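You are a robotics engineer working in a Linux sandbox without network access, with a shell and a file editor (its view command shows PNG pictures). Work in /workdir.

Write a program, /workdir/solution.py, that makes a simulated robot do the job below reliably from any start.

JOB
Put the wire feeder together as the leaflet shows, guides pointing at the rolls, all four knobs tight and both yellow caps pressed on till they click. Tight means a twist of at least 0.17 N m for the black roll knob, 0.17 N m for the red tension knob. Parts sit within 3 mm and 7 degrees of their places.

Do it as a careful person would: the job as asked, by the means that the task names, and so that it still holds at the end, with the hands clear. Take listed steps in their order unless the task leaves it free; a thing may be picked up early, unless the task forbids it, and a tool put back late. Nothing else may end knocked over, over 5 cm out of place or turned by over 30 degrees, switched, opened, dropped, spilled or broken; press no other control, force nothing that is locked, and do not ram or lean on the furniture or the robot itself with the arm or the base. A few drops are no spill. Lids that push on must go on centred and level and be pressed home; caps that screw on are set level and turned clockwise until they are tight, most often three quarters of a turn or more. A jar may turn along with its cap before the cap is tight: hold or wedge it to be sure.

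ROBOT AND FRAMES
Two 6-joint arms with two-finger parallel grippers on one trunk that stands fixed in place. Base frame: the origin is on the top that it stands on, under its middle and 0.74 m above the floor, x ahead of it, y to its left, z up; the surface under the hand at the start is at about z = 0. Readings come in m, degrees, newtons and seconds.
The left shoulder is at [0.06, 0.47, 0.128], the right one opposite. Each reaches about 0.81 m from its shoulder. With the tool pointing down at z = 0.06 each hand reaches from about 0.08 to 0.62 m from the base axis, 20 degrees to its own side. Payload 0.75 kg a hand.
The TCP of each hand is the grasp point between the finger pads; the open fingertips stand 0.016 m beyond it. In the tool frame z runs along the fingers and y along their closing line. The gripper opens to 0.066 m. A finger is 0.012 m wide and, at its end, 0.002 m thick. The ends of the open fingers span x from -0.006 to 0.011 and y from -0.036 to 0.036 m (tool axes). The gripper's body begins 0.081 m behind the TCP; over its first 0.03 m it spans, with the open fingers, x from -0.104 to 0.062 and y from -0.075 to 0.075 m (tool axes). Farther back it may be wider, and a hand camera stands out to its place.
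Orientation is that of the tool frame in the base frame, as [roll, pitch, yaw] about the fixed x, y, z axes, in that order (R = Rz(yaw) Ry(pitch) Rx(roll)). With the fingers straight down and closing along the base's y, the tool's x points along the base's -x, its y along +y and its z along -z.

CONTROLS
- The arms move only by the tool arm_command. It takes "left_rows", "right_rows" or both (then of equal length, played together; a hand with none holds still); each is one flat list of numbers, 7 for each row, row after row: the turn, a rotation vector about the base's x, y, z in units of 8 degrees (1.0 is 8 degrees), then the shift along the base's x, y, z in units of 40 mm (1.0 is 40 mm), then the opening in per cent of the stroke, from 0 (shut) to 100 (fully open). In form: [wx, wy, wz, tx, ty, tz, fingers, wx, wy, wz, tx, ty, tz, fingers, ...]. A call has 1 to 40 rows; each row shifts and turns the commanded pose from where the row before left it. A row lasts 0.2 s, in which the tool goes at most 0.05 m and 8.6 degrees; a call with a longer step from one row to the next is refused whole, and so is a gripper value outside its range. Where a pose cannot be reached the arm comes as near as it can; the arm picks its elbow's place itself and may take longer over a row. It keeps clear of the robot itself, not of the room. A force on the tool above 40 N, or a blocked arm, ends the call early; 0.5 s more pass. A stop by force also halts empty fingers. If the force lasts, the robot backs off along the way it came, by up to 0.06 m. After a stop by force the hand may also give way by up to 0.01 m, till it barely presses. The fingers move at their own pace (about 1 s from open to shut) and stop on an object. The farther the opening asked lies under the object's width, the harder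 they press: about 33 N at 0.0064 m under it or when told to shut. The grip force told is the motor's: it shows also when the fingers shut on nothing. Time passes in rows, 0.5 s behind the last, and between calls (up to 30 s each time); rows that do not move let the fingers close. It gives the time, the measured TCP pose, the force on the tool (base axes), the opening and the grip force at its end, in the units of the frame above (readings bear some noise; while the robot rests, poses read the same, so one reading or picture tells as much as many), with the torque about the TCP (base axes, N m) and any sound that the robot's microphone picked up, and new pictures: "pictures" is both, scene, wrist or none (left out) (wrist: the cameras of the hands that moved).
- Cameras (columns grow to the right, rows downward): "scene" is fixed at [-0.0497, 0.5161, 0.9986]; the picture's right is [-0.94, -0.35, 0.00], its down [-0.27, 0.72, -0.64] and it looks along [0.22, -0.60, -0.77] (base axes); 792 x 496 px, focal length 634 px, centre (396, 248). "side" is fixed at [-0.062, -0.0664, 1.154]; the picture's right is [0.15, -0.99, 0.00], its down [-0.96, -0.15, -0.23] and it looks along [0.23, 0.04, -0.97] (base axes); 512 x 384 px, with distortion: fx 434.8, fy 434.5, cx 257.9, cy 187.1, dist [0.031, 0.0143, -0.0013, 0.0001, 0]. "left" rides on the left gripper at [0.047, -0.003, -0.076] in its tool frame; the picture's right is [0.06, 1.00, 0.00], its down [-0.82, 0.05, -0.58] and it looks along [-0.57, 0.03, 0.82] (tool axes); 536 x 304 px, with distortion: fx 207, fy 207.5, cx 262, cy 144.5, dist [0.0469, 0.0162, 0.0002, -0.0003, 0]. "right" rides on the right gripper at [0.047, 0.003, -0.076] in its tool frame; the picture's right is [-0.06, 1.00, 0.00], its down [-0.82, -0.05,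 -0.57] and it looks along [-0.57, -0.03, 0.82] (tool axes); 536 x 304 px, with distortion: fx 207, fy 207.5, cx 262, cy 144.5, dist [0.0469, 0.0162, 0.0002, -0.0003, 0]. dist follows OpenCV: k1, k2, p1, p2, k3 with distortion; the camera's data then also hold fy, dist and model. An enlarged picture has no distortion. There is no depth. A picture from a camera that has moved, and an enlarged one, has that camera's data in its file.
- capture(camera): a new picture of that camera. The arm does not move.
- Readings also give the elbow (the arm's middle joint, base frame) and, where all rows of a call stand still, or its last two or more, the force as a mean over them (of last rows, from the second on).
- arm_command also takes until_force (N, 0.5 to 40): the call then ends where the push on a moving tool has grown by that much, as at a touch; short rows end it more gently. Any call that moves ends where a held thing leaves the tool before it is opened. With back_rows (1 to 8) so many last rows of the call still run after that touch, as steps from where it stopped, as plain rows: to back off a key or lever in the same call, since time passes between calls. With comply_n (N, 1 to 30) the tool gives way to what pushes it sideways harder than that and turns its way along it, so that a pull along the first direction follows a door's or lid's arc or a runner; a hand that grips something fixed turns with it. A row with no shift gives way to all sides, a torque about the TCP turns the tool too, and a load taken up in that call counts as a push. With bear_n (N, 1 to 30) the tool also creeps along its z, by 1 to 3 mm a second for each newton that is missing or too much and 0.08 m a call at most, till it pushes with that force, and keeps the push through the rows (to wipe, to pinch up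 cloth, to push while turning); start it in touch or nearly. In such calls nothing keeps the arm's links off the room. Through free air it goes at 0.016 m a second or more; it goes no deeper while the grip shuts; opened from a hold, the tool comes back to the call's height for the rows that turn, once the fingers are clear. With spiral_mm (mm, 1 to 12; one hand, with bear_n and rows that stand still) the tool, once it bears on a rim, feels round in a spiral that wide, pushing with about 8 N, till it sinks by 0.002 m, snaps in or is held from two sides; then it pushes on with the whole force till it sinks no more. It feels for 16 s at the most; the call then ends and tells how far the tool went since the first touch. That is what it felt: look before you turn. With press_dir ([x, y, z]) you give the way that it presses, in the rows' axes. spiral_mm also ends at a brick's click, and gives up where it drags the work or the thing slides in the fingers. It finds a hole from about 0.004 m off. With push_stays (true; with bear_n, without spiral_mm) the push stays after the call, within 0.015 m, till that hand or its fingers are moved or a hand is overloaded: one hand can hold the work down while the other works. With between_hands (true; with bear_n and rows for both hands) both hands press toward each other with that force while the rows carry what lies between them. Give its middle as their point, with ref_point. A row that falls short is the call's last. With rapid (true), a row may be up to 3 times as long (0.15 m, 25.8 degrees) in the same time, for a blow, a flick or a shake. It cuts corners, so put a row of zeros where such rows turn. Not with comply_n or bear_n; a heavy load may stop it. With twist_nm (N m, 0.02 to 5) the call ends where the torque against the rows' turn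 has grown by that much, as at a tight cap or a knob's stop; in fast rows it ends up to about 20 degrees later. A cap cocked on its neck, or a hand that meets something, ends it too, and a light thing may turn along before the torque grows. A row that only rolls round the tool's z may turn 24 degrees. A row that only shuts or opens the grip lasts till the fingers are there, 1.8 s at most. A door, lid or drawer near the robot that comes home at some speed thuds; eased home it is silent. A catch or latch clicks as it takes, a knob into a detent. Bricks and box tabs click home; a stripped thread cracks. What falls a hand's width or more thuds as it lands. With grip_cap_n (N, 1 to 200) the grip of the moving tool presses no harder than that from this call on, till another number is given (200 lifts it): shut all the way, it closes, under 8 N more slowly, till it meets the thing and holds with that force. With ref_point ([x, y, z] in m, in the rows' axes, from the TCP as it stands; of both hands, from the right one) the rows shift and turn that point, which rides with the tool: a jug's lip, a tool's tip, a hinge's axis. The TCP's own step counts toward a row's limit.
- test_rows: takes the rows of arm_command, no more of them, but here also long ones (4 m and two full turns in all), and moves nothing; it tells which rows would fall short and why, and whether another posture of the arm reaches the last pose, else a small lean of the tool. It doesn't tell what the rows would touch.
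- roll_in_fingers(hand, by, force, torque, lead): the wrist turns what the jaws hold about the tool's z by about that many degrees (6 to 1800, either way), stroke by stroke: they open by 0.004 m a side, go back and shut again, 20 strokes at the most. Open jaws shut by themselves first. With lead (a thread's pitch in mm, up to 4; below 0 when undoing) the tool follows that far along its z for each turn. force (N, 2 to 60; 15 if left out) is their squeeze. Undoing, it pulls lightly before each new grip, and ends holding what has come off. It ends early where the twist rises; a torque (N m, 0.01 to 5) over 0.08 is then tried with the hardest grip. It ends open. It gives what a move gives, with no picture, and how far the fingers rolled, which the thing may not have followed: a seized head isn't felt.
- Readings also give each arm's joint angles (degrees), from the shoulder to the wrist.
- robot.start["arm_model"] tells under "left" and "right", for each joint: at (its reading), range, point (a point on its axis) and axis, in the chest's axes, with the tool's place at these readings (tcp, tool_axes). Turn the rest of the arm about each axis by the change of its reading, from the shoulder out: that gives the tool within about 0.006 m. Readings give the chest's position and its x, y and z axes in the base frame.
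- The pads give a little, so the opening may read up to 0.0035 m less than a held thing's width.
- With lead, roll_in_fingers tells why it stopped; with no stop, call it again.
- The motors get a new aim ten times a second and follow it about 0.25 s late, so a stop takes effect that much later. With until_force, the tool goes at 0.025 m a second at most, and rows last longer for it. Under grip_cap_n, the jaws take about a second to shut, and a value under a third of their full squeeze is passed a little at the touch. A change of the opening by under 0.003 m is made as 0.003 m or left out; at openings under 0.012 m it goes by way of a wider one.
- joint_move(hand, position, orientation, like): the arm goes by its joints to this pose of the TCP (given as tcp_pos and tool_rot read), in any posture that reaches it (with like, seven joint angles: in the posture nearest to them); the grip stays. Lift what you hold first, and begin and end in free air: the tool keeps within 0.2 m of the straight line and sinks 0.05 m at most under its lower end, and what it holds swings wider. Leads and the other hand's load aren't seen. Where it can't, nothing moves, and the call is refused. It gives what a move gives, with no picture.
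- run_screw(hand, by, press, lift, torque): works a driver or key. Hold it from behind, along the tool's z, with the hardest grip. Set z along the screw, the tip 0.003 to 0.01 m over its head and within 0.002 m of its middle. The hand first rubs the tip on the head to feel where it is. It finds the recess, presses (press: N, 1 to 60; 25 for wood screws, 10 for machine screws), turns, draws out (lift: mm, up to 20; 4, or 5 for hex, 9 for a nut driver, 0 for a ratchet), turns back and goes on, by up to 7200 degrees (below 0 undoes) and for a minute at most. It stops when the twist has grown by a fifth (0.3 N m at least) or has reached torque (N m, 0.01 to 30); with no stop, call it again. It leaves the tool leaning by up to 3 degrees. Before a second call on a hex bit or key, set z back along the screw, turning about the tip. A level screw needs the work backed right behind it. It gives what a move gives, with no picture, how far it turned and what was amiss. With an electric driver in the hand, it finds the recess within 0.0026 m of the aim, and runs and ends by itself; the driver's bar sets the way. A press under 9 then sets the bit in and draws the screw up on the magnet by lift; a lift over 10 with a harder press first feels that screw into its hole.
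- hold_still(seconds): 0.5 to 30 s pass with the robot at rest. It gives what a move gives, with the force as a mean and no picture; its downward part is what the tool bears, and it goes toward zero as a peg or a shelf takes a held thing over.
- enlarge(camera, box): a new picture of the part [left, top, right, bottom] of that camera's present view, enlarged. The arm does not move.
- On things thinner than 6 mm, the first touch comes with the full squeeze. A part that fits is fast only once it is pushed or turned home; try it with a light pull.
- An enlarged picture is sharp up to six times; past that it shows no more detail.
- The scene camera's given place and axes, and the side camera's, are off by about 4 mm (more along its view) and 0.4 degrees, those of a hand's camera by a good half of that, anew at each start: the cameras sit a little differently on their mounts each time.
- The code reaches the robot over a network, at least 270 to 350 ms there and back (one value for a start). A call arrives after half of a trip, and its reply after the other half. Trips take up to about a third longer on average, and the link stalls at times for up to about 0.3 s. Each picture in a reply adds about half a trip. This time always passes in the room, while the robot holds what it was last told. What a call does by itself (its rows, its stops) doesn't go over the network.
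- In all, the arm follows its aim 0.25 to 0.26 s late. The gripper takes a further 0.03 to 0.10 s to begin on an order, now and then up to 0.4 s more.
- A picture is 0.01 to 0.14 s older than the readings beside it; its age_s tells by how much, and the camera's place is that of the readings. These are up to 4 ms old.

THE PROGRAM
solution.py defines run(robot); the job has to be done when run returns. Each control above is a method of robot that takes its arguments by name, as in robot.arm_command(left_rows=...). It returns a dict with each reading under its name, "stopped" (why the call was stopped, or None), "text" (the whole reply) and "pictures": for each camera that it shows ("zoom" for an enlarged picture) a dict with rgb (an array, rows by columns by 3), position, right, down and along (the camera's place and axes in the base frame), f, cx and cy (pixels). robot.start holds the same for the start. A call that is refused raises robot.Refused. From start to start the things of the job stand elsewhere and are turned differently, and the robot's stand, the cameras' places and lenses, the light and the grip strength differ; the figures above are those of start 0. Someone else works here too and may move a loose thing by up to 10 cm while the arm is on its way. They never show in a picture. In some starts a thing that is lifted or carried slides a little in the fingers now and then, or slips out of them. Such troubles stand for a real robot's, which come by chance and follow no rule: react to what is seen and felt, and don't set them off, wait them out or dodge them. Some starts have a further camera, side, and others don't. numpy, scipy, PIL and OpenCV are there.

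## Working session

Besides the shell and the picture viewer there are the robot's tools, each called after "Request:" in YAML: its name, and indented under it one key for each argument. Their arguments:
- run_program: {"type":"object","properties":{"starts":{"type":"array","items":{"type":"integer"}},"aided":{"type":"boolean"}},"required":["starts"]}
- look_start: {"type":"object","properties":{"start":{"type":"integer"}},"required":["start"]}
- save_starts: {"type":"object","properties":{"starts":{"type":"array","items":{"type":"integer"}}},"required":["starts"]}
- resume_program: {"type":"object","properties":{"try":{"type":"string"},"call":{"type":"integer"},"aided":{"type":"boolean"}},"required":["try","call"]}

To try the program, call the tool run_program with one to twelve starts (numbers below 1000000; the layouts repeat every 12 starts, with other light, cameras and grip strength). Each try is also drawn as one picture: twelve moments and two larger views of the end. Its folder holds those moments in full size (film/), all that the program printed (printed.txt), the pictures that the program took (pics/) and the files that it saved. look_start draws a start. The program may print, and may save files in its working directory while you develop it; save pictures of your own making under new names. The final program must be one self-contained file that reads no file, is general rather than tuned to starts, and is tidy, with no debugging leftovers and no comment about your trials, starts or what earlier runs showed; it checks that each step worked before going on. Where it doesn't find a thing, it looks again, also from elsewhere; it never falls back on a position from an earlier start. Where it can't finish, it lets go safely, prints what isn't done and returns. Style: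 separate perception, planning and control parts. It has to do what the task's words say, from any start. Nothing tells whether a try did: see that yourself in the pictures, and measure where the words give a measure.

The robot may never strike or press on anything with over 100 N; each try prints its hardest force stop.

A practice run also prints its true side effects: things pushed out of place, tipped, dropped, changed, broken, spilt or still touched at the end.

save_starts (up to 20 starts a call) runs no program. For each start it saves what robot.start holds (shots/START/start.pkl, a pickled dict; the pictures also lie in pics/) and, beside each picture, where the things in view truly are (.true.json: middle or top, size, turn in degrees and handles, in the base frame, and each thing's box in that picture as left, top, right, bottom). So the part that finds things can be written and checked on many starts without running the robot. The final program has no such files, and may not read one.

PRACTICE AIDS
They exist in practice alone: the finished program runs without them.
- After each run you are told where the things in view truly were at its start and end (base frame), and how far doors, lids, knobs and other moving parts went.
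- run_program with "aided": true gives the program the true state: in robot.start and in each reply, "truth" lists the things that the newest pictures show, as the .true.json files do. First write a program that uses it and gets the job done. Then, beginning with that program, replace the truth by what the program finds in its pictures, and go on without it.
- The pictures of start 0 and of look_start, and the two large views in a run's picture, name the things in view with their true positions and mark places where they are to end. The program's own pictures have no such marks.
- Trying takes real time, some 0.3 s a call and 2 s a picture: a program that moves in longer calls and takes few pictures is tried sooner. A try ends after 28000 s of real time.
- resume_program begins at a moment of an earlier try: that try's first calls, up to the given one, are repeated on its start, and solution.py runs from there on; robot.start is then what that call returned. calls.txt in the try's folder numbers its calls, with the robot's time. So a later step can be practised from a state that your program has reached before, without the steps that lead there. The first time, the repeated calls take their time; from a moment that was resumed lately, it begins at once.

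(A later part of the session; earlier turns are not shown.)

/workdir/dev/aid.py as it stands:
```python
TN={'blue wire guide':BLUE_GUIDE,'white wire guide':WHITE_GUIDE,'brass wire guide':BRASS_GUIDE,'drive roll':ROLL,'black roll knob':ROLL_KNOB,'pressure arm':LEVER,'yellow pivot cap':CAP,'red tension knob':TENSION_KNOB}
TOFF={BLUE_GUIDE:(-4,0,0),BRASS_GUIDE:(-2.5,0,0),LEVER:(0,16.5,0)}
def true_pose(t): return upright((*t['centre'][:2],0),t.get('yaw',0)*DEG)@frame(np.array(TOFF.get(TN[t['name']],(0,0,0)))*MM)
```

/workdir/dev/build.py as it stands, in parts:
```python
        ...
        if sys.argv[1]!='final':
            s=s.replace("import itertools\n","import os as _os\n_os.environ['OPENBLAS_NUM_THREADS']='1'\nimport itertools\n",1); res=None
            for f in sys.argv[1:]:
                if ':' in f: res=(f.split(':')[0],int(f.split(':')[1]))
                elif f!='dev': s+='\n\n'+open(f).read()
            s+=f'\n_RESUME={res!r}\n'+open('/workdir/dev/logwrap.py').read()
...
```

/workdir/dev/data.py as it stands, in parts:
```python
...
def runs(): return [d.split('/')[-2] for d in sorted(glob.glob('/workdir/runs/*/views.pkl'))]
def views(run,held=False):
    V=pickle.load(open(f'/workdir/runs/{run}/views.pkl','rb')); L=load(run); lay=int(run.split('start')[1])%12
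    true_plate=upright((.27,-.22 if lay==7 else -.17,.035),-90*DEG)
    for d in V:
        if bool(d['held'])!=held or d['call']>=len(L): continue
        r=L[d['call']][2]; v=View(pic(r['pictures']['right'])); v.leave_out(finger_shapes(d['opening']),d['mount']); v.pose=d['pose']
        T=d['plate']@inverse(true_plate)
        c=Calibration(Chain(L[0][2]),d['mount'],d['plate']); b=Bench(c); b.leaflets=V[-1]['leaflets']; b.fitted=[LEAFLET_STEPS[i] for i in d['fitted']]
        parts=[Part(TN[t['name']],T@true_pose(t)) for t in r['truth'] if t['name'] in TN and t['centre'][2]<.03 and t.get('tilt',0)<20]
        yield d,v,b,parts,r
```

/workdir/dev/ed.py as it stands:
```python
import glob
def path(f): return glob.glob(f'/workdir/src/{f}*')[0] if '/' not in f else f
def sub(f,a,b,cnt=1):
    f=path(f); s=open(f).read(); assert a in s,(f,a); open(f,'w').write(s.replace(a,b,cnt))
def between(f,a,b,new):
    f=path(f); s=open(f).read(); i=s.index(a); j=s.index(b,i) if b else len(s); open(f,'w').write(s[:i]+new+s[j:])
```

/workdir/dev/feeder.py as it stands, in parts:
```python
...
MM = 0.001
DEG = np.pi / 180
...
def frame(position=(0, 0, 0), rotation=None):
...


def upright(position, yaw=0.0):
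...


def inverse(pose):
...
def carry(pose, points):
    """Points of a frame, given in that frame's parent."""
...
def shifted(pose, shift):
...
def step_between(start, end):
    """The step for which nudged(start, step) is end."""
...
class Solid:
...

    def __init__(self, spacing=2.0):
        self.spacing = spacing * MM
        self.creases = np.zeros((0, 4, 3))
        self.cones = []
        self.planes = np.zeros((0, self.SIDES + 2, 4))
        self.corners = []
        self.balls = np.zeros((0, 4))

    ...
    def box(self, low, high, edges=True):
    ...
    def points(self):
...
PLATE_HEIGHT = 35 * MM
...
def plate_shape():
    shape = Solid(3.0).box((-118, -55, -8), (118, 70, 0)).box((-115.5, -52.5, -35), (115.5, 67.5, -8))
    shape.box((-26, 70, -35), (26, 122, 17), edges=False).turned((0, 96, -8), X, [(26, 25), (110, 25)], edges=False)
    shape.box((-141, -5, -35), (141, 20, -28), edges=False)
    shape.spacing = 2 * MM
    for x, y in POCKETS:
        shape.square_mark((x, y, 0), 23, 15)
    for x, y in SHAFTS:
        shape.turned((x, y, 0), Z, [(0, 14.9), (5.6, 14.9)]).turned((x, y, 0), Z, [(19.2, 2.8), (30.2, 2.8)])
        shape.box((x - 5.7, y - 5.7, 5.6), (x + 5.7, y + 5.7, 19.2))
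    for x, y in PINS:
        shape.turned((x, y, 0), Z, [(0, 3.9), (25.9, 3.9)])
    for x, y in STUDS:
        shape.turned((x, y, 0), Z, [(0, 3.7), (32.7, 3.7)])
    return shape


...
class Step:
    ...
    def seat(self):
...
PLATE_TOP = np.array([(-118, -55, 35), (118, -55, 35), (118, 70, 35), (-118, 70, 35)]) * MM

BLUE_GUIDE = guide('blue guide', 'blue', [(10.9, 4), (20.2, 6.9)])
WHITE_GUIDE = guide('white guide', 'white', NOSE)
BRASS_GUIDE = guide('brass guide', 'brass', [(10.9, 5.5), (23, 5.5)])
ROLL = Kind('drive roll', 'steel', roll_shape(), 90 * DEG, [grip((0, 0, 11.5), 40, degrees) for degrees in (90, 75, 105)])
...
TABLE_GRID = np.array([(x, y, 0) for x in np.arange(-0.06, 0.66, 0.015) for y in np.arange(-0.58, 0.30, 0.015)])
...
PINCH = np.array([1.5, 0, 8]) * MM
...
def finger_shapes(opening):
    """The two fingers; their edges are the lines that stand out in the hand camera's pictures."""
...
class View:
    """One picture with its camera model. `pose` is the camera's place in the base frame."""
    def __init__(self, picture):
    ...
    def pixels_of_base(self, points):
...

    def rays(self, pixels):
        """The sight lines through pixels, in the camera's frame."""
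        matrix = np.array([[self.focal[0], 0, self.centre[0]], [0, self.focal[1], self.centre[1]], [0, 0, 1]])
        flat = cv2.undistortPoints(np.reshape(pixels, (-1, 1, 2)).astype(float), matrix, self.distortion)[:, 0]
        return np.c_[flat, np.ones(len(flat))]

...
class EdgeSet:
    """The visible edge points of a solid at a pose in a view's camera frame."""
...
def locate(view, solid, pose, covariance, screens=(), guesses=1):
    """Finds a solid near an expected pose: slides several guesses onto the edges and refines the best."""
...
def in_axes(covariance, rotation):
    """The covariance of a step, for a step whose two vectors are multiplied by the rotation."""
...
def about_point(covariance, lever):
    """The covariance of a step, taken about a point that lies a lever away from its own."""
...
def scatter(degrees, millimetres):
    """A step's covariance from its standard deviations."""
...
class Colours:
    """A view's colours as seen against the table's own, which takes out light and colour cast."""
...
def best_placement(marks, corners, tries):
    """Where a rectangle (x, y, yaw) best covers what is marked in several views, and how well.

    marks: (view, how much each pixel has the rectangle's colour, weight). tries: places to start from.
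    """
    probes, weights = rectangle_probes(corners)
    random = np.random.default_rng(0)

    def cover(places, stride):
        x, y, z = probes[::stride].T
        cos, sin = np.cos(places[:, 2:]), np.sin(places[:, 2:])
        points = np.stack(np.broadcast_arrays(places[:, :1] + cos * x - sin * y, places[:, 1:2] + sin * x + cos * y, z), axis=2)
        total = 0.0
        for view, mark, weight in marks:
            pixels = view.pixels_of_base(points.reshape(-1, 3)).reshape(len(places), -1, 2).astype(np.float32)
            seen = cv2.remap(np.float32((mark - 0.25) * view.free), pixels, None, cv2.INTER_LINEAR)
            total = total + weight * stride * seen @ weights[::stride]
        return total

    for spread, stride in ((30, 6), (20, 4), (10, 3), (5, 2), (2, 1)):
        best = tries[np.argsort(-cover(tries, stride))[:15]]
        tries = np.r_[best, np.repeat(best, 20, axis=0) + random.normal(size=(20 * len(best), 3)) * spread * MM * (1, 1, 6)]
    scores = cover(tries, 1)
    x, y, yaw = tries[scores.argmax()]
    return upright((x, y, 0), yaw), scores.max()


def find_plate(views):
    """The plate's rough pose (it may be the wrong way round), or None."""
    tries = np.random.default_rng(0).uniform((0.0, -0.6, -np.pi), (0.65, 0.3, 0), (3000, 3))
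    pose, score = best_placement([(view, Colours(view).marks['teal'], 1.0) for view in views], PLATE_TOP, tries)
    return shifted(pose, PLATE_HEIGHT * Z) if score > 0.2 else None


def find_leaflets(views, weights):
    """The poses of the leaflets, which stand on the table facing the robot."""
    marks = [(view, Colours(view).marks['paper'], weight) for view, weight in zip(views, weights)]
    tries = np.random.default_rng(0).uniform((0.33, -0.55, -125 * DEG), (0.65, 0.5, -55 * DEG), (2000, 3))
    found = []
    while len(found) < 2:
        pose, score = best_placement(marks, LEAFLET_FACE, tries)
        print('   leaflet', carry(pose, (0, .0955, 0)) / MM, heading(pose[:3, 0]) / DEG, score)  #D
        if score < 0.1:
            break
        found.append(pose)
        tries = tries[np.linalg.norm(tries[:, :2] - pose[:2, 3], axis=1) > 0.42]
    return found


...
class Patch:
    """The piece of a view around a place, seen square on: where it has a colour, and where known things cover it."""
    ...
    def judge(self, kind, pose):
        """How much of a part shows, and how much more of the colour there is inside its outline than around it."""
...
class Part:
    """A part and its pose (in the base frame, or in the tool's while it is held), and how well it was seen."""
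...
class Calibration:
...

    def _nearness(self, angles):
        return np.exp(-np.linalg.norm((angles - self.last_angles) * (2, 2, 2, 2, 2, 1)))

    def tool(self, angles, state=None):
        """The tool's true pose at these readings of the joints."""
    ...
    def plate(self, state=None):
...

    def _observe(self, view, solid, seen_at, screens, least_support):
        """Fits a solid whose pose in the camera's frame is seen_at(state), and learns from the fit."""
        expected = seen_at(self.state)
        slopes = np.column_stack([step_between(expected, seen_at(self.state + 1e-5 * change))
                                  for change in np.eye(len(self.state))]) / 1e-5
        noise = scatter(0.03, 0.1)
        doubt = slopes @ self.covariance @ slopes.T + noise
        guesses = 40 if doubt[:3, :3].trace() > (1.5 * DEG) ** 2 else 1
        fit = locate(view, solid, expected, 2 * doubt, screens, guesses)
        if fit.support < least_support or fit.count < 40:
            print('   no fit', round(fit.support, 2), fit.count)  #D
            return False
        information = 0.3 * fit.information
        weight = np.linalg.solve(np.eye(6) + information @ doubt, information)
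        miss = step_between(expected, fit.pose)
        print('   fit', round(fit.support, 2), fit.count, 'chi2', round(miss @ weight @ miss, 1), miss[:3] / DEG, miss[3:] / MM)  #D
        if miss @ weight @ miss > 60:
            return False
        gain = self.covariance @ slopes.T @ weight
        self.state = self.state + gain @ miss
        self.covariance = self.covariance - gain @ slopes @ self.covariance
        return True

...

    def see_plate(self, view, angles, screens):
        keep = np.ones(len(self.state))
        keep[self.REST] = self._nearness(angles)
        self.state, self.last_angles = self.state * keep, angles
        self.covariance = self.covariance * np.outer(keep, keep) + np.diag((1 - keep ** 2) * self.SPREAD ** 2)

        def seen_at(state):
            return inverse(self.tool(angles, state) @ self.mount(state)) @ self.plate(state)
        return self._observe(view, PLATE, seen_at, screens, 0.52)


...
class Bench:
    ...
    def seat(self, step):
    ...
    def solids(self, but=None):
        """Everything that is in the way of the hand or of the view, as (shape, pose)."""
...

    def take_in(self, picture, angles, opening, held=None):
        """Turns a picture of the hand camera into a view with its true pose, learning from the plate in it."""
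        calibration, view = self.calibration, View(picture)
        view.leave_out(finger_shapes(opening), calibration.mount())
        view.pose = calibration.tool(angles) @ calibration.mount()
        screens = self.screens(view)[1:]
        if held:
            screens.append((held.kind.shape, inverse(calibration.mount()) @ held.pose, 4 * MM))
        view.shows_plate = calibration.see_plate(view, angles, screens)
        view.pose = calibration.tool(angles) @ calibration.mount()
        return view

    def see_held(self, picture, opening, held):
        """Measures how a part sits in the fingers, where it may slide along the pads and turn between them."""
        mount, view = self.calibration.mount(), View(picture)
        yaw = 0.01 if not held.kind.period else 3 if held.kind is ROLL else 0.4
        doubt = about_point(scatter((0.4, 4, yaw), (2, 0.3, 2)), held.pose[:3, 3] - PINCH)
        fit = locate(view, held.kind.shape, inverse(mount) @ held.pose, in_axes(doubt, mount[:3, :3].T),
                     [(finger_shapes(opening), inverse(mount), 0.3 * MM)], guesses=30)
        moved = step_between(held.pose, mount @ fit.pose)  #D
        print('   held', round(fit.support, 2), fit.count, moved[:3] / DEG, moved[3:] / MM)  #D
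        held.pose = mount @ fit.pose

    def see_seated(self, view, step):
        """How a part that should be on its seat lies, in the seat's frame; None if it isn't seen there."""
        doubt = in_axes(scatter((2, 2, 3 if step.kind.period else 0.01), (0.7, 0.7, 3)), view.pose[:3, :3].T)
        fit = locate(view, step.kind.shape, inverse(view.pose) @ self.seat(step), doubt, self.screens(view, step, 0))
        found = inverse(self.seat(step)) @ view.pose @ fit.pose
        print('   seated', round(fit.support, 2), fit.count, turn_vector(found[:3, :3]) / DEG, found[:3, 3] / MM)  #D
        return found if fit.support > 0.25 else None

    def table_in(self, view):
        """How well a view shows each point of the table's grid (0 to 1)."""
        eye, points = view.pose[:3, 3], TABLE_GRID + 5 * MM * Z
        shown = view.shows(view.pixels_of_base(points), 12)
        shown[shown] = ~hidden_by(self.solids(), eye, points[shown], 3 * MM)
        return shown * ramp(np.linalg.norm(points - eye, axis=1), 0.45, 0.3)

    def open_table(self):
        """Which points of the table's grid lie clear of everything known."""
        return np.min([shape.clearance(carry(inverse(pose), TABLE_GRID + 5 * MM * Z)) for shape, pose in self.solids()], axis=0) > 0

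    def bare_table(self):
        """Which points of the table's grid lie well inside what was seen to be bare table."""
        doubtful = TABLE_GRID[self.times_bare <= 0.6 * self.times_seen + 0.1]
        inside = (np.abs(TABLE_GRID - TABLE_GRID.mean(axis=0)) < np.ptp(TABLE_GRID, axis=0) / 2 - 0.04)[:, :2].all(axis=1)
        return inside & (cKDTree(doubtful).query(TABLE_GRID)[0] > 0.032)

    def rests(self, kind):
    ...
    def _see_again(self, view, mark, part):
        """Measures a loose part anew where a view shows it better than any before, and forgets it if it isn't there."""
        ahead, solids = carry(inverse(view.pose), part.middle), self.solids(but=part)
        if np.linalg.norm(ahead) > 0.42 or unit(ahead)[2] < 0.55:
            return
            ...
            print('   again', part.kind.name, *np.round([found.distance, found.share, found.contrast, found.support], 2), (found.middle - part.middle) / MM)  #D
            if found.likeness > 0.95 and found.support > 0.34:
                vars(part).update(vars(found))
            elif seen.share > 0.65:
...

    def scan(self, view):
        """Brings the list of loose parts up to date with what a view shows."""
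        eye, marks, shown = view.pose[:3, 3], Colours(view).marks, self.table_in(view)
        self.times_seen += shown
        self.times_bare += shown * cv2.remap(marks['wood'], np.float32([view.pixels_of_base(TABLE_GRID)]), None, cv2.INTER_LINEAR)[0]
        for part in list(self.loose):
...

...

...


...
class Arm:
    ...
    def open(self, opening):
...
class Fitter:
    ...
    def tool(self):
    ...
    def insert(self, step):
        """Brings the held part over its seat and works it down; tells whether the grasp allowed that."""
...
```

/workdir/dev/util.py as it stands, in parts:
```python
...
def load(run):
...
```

View /workdir/tmp/a.png

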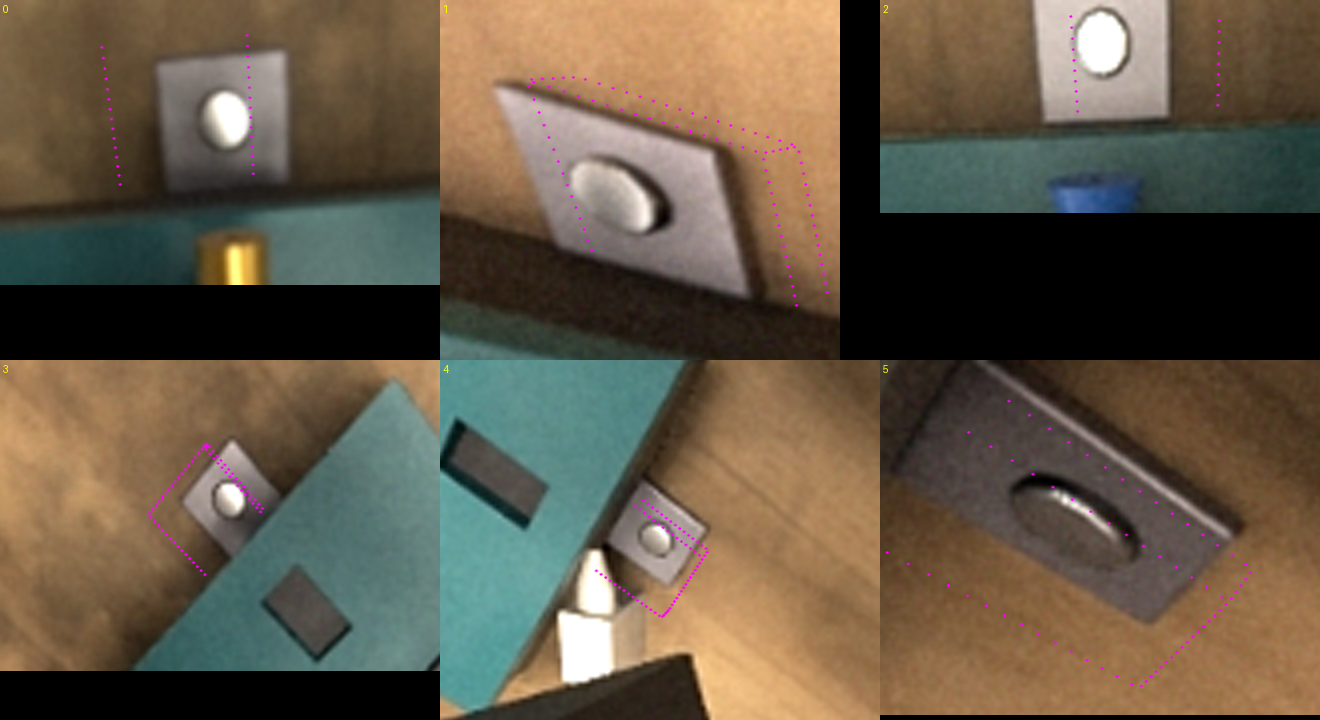

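```bash
cd /workdir; cp -r src tmp/src_012; python3 - <<'E'
import sys; sys.path.insert(0,'dev')
from ed import *
sub('00','import itertools\n','import itertools\nfrom collections import Counter\nfrom contextlib import suppress\n')
sub('20','shape.box((-141, -5, -35), (141, 20, -28), edges=False)','shape.box((-141, -13, -35), (141, 13, -29), edges=False)')
sub('20',"\n\nBLUE_GUIDE =","\nMOTOR_TOP = np.array([(x, y, 46) for x in range(-20, 105, 8) for y in (84, 96, 108)]) * MM\n\nBLUE_GUIDE =")
between('35','def find_plate','def find_leaflets','''def find_plate(views):
    """The plate's rough pose, or None. Its motor tells which way round it stands."""
    marks = [Colours(view).marks for view in views]
    tries = np.random.default_rng(0).uniform((0.0, -0.6, -np.pi), (0.65, 0.3, 0), (3000, 3))
    pose, score = best_placement([(view, mark['teal'], 1.0) for view, mark in zip(views, marks)], PLATE_TOP, tries)

    def motor_seen(pose):
        return sum(view.values(mark['black'] - mark['wood'], carry(pose, MOTOR_TOP)).sum() for view, mark in zip(views, marks))

    pose = max(pose, pose @ upright((0, 15 * MM, 0), np.pi), key=motor_seen)
    return shifted(pose, PLATE_HEIGHT * Z) if score > 0.2 else None


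''')
between('35','        total = 0.0\n        for view, mark, weight','    for spread, stride in','''        return sum(weight * stride * view.values(mark - 0.25, points) @ weights[::stride] for view, mark, weight in marks)

''')
sub('30','''    def rays(self, pixels):''','''    def values(self, mark, points):
        """What a map of the picture holds at points of the base frame; zero where the view doesn't show them."""
        pixels = self.pixels_of_base(points.reshape(-1, 3)).reshape(-1, points.shape[-2], 2)
        return cv2.remap(np.float32(mark * self.free), np.float32(pixels), None, cv2.INTER_LINEAR).reshape(points.shape[:-1])

    def rays(self, pixels):''')
sub('45',"cv2.remap(marks['wood'], np.float32([view.pixels_of_base(TABLE_GRID)]), None, cv2.INTER_LINEAR)[0]","view.values(marks['wood'], TABLE_GRID)")
sub('45',"found.support > 0.34","found.support > 0.3")
# calibration
between('40','    def __init__','    def _nearness','''    def __init__(self, chain, mount):
        self.chain, self.stated_mount = chain, mount
        self.begin(frame(-Z))

    def begin(self, plate):
        """Starts to learn afresh, from a rough pose of the plate."""
        self.first_plate = plate
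        self.state = np.zeros(len(self.SPREAD))
        self.covariance = np.diag(self.SPREAD ** 2)
        self.last_angles = self.chain.rest

''')
sub('40','def see_plate(self, view, angles, screens):','def see_plate(self, view, angles, screens, least_support):')
sub('40','screens, 0.52)','screens, least_support)')
sub('45','def take_in(self, picture, angles, opening, held=None):','def take_in(self, picture, angles, opening, held=None, least_support=0.44):')
sub('45','see_plate(view, angles, screens)','see_plate(view, angles, screens, least_support)')
between('45','    def see_held','    def table_in','''    def see_held(self, picture, opening, held):
        """Measures how a part sits in the fingers, where it may slide along the pads and turn between them."""
        mount, view = self.calibration.mount(), View(picture)
        yaw = 0.01 if not held.kind.period else 3 if held.kind is ROLL else 0.4

        def fit_within(swing, slide, guesses):
            doubt = about_point(scatter((0.4, swing, yaw), (slide, 0.3, slide)), held.pose[:3, 3] - PINCH)
            return locate(view, held.kind.shape, inverse(mount) @ held.pose, in_axes(doubt, mount[:3, :3].T),
                          [(finger_shapes(opening), inverse(mount), 0.3 * MM)], guesses)

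        near, far = fit_within(4, 2, 30), fit_within(20, 4, 80)
        fit = far if far.support * min(1.0, far.count / (0.7 * near.count + 1)) > near.support + 0.08 else near
        moved = step_between(held.pose, mount @ fit.pose)  #D
        print('   held', round(fit.support, 2), fit.count, moved[:3] / DEG, moved[3:] / MM, 'FAR' if fit is far else '', round(far.support - near.support, 2))  #D
        held.pose = mount @ fit.pose

    def see_seated(self, view, step):
        """The part that should be on a step's seat as a view shows it, or None if the view can't tell."""
        kind, to_camera, screens = step.kind, inverse(view.pose), self.screens(view, step, 0)
        expected = to_camera @ self.seat(step)
        if np.linalg.norm(expected[:3, 3]) > 0.22 or len(EdgeSet(view, kind.shape, expected, screens)) < 90:
            return None
        doubt = in_axes(scatter((2, 2, 3 if kind.period else 0.01), (0.7, 0.7, 3)), to_camera[:3, :3])
        fit = locate(view, kind.shape, expected, doubt, screens)
        for amiss in [frame((step.rest or step.entry) * Z)] + [upright((0, 0, 0), np.pi)] * (kind.period > np.pi):
            other = locate(view, kind.shape, expected @ amiss, doubt, screens)
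            if other.support > fit.support + 0.08 and other.count > 0.7 * fit.count:
                fit = other
        part = Part(kind, view.pose @ fit.pose, support=fit.support)
        patch = Patch(view, view.marks[kind.colour], part.middle, kind.shape.radius, PLATE_HEIGHT, self.solids(but=step))
        part.share, part.contrast = patch.judge(kind, part.pose)
        found = step_between(self.seat(step), part.pose)  #D
        print('   seated', step, '|', round(fit.support, 2), fit.count, found[:3] / DEG, found[3:] / MM, round(part.share, 2), round(part.contrast, 2))  #D
        return part

''')
sub('45','''        view.pose = calibration.tool(angles) @ calibration.mount()
        return view''','''        view.pose = calibration.tool(angles) @ calibration.mount()
        view.marks = Colours(view).marks
        return view''')
sub('45','''eye, marks, shown = view.pose[:3, 3], Colours(view).marks, self.table_in(view)''','''eye, marks, shown = view.pose[:3, 3], view.marks, self.table_in(view)''')
sub('/workdir/dev/data.py',"        T=d['plate']@","        v.marks=Colours(v).marks\n        T=d['plate']@")
E
cd dev; python3 build.py; cat > seat1.py <<'E'
from data import *
import io,contextlib,time
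cv2.setNumThreads(1); O=[]
for run in runs()[int(sys.argv[1])::2]:
    n=0
    for d,v,b,parts,r in views(run):
        if len(b.fitted)==n: continue
        n=len(b.fitted)
        for s in b.fitted:
            with contextlib.redirect_stdout(io.StringIO()): p=b.see_seated(v,s)
            e=step_between(b.seat(s),p.pose) if p else None
            O.append((run,d['call'],s.kind.name,s is b.fitted[-1],p and (p.support,p.contrast,p.share,np.linalg.norm(e[:3])/DEG,np.hypot(*e[3:5])/MM,e[5]/MM)))
pickle.dump(O,open(f'../tmp/seat{sys.argv[1]}.pkl','wb'))
E
cat > seat2.py <<'E'
from util import *
O=sum((pickle.load(open(f'../tmp/seat{i}.pkl','rb')) for i in (0,1)),[])
print('own unseen',[(o[0],o[1],o[2]) for o in O if o[3] and not o[4]])
for k in sorted({o[2] for o in O}):
    v=np.array([o[4] for o in O if o[2]==k and o[4]]); print(k.ljust(17),len(v),'p3',np.percentile(v,3,0),'med',np.median(v,0),'p97',np.percentile(v,97,0)[3:])
for o in O:
    if o[4] and (o[4][0]<.3 or o[4][1]<.4 or o[4][3]>6 or o[4][4]>2.5 or o[4][5]>3): print(o[:4],np.array(o[4]))
E
export OPENBLAS_NUM_THREADS=1; time (python3 seat1.py 0 & python3 seat1.py 1; wait); python3 seat2.py
```

```text
Traceback (most recent call last):
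  File "/workdir/dev/seat1.py", line 6, in <module>
    for d,v,b,parts,r in views(run):
                         ~~~~~^^^^^
  File "/workdir/dev/data.py", line 15, in views
    c=Calibration(Chain(L[0][2]),d['mount'],d['plate']); b=Bench(c); b.leaflets=V[-1]['leaflets']; b.fitted=[LEAFLET_STEPS[i] for i in d['fitted']]
TypeError: Calibration.__init__() takes 3 positional arguments but 4 were given
Traceback (most recent call last):
  File "/workdir/dev/seat1.py", line 6, in <module>
    for d,v,b,parts,r in views(run):
                         ~~~~~^^^^^
  File "/workdir/dev/data.py", line 15, in views
    c=Calibration(Chain(L[0][2]),d['mount'],d['plate']); b=Bench(c); b.leaflets=V[-1]['leaflets']; b.fitted=[LEAFLET_STEPS[i] for i in d['fitted']]
TypeError: Calibration.__init__() takes 3 positional arguments but 4 were given

real	0m0.712s
user	0m1.112s
sys	0m0.187s
Traceback (most recent call last):
  File "/workdir/dev/seat2.py", line 2, in <module>
    O=sum((pickle.load(open(f'../tmp/seat{i}.pkl','rb')) for i in (0,1)),[])
  File "/workdir/dev/seat2.py", line 2, in <genexpr>
    O=sum((pickle.load(open(f'../tmp/seat{i}.pkl','rb')) for i in (0,1)),[])
                       ~~~~^^^^^^^^^^^^^^^^^^^^^^^^^^^^
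FileNotFoundError: [Errno 2] No such file or directory: '../tmp/seat0.pkl'
```

```bash
cd /workdir; ls -la . src dev; wc -l src/*
```

```text
.:
total 124
drwxr-xr-x  9 agent agent  4096 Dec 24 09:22 .
drwxr-xr-x 22 root  root   4096 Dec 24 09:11 ..
drwxr-xr-x  2 agent agent  4096 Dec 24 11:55 dev
-rw-r--r--  1 agent agent   801 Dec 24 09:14 mont.py
drwxr-xr-x  2 agent agent  4096 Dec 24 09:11 pics
drwxr-xr-x 29 agent agent  4096 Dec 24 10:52 runs
drwxr-xr-x 34 agent agent  4096 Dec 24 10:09 shots
-rw-r--r--  1 agent agent 84551 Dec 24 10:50 solution.py
drwxr-xr-x  2 agent agent  4096 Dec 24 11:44 src
drwxr-xr-x  3 agent agent  4096 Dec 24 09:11 start0
drwxr-xr-x  3 agent agent  4096 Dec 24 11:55 tmp

dev:
total 320
drwxr-xr-x 2 agent agent  4096 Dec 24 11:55 .
drwxr-xr-x 9 agent agent  4096 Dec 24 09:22 ..
-rw-r--r-- 1 agent agent   411 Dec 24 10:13 aid.py
-rw-r--r-- 1 agent agent  1065 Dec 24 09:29 armerr0.py
-rw-r--r-- 1 agent agent  2183 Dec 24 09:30 armerr1.py
-rw-r--r-- 1 agent agent   831 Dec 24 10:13 build.py
-rw-r--r-- 1 agent agent   857 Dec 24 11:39 cmdtrack.py
-rw-r--r-- 1 agent agent  1340 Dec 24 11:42 colplot.py
-rw-r--r-- 1 agent agent  1346 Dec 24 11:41 colstat.py
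-rw-r--r-- 1 agent agent  1134 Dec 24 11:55 data.py
-rw-r--r-- 1 agent agent  1606 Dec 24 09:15 e1.py
-rw-r--r-- 1 agent agent  2361 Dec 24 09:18 e2.py
-rw-r--r-- 1 agent agent   987 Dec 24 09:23 e3.py
-rw-r--r-- 1 agent agent  1384 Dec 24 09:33 e4.py
-rw-r--r-- 1 agent agent   799 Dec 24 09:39 e5.py
-rw-r--r-- 1 agent agent  1649 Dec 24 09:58 e6.py
-rw-r--r-- 1 agent agent   343 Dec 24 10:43 ed.py
-rw-r--r-- 1 agent agent  6148 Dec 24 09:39 exp.py
-rw-r--r-- 1 agent agent 93052 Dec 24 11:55 feeder.py
-rw-r--r-- 1 agent agent   913 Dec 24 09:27 fing.py
-rw-r--r-- 1 agent agent  2348 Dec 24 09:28 fing2.py
-rw-r--r-- 1 agent agent  1036 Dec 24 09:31 fric.py
-rw-r--r-- 1 agent agent   732 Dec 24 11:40 jumps.py
-rw-r--r-- 1 agent agent  1238 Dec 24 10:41 lag.py
-rw-r--r-- 1 agent agent  1451 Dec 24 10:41 lag2.py
-rw-r--r-- 1 agent agent  1378 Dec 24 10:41 lag3.py
-rw-r--r-- 1 agent agent   976 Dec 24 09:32 layouts.py
-rw-r--r-- 1 agent agent  1627 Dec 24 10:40 lever1.py
-rw-r--r-- 1 agent agent  1794 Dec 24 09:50 logwrap.py
-rw-r--r-- 1 agent agent   688 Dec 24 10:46 map.py
-rw-r--r-- 1 agent agent  1019 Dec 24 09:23 mover.py
-rw-r--r-- 1 agent agent   604 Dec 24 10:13 offline.py
-rw-r--r-- 1 agent agent  2391 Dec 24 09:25 parts0.py
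-rw-r--r-- 1 agent agent  1498 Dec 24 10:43 plan_test.py
-rw-r--r-- 1 agent agent  3352 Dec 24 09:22 plate0.py
-rw-r--r-- 1 agent agent  2241 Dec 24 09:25 plate1.py
-rw-r--r-- 1 agent agent  2594 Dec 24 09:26 plate2.py
-rw-r--r-- 1 agent agent  1495 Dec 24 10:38 replay.py
-rw-r--r-- 1 agent agent  2098 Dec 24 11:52 scan1.py
-rw-r--r-- 1 agent agent   307 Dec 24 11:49 scan2.py
-rw-r--r-- 1 agent agent   604 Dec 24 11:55 seat1.py
-rw-r--r-- 1 agent agent   484 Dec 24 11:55 seat2.py
-rw-r--r-- 1 agent agent   652 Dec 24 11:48 seatstat.py
-rw-r--r-- 1 agent agent  1850 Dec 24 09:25 shapecal.py
-rw-r--r-- 1 agent agent   717 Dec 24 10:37 show.py
-rw-r--r-- 1 agent agent  1021 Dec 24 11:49 slide.py
-rw-r--r-- 1 agent agent   981 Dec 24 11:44 spot1.py
-rw-r--r-- 1 agent agent   857 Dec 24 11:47 spot2.py
-rw-r--r-- 1 agent agent   901 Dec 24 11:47 spot3.py
-rw-r--r-- 1 agent agent  1566 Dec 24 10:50 stub.py
-rw-r--r-- 1 agent agent   884 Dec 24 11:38 sum.py
-rw-r--r-- 1 agent agent  1419 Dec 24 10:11 t1.py
-rw-r--r-- 1 agent agent   643 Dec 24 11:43 t2.py
-rw-r--r-- 1 agent agent   610 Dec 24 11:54 t3.py
-rw-r--r-- 1 agent agent   384 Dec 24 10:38 track.py
-rw-r--r-- 1 agent agent  1169 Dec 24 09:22 util.py
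-rw-r--r-- 1 agent agent   651 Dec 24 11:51 vv.py

src:
total 124
drwxr-xr-x 2 agent agent  4096 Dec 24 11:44 .
drwxr-xr-x 9 agent agent  4096 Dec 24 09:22 ..
-rw-r--r-- 1 agent agent   383 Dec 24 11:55 00_head.py
-rw-r--r-- 1 agent agent 10125 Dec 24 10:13 10_geometry.py
-rw-r--r-- 1 agent agent  6929 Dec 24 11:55 20_shapes.py
-rw-r--r-- 1 agent agent  2364 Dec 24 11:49 25_hand.py
-rw-r--r-- 1 agent agent 11948 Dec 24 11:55 30_fit.py
-rw-r--r-- 1 agent agent  5268 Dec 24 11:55 35_colour.py
-rw-r--r-- 1 agent agent  7424 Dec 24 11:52 38_spot.py
-rw-r--r-- 1 agent agent  4570 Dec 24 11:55 40_calibration.py
-rw-r--r-- 1 agent agent  8660 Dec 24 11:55 45_bench.py
-rw-r--r-- 1 agent agent  3527 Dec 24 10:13 50_kinematics.py
-rw-r--r-- 1 agent agent 11461 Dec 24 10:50 55_planner.py
-rw-r--r-- 1 agent agent  4130 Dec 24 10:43 60_arm.py
-rw-r--r-- 1 agent agent 16239 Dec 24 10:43 70_job.py
   13 src/00_head.py
  232 src/10_geometry.py
  144 src/20_shapes.py
   42 src/25_hand.py
  223 src/30_fit.py
  100 src/35_colour.py
  133 src/38_spot.py
   89 src/40_calibration.py
  143 src/45_bench.py
   66 src/50_kinematics.py
  208 src/55_planner.py
   85 src/60_arm.py
  351 src/70_job.py
 1829 total
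```

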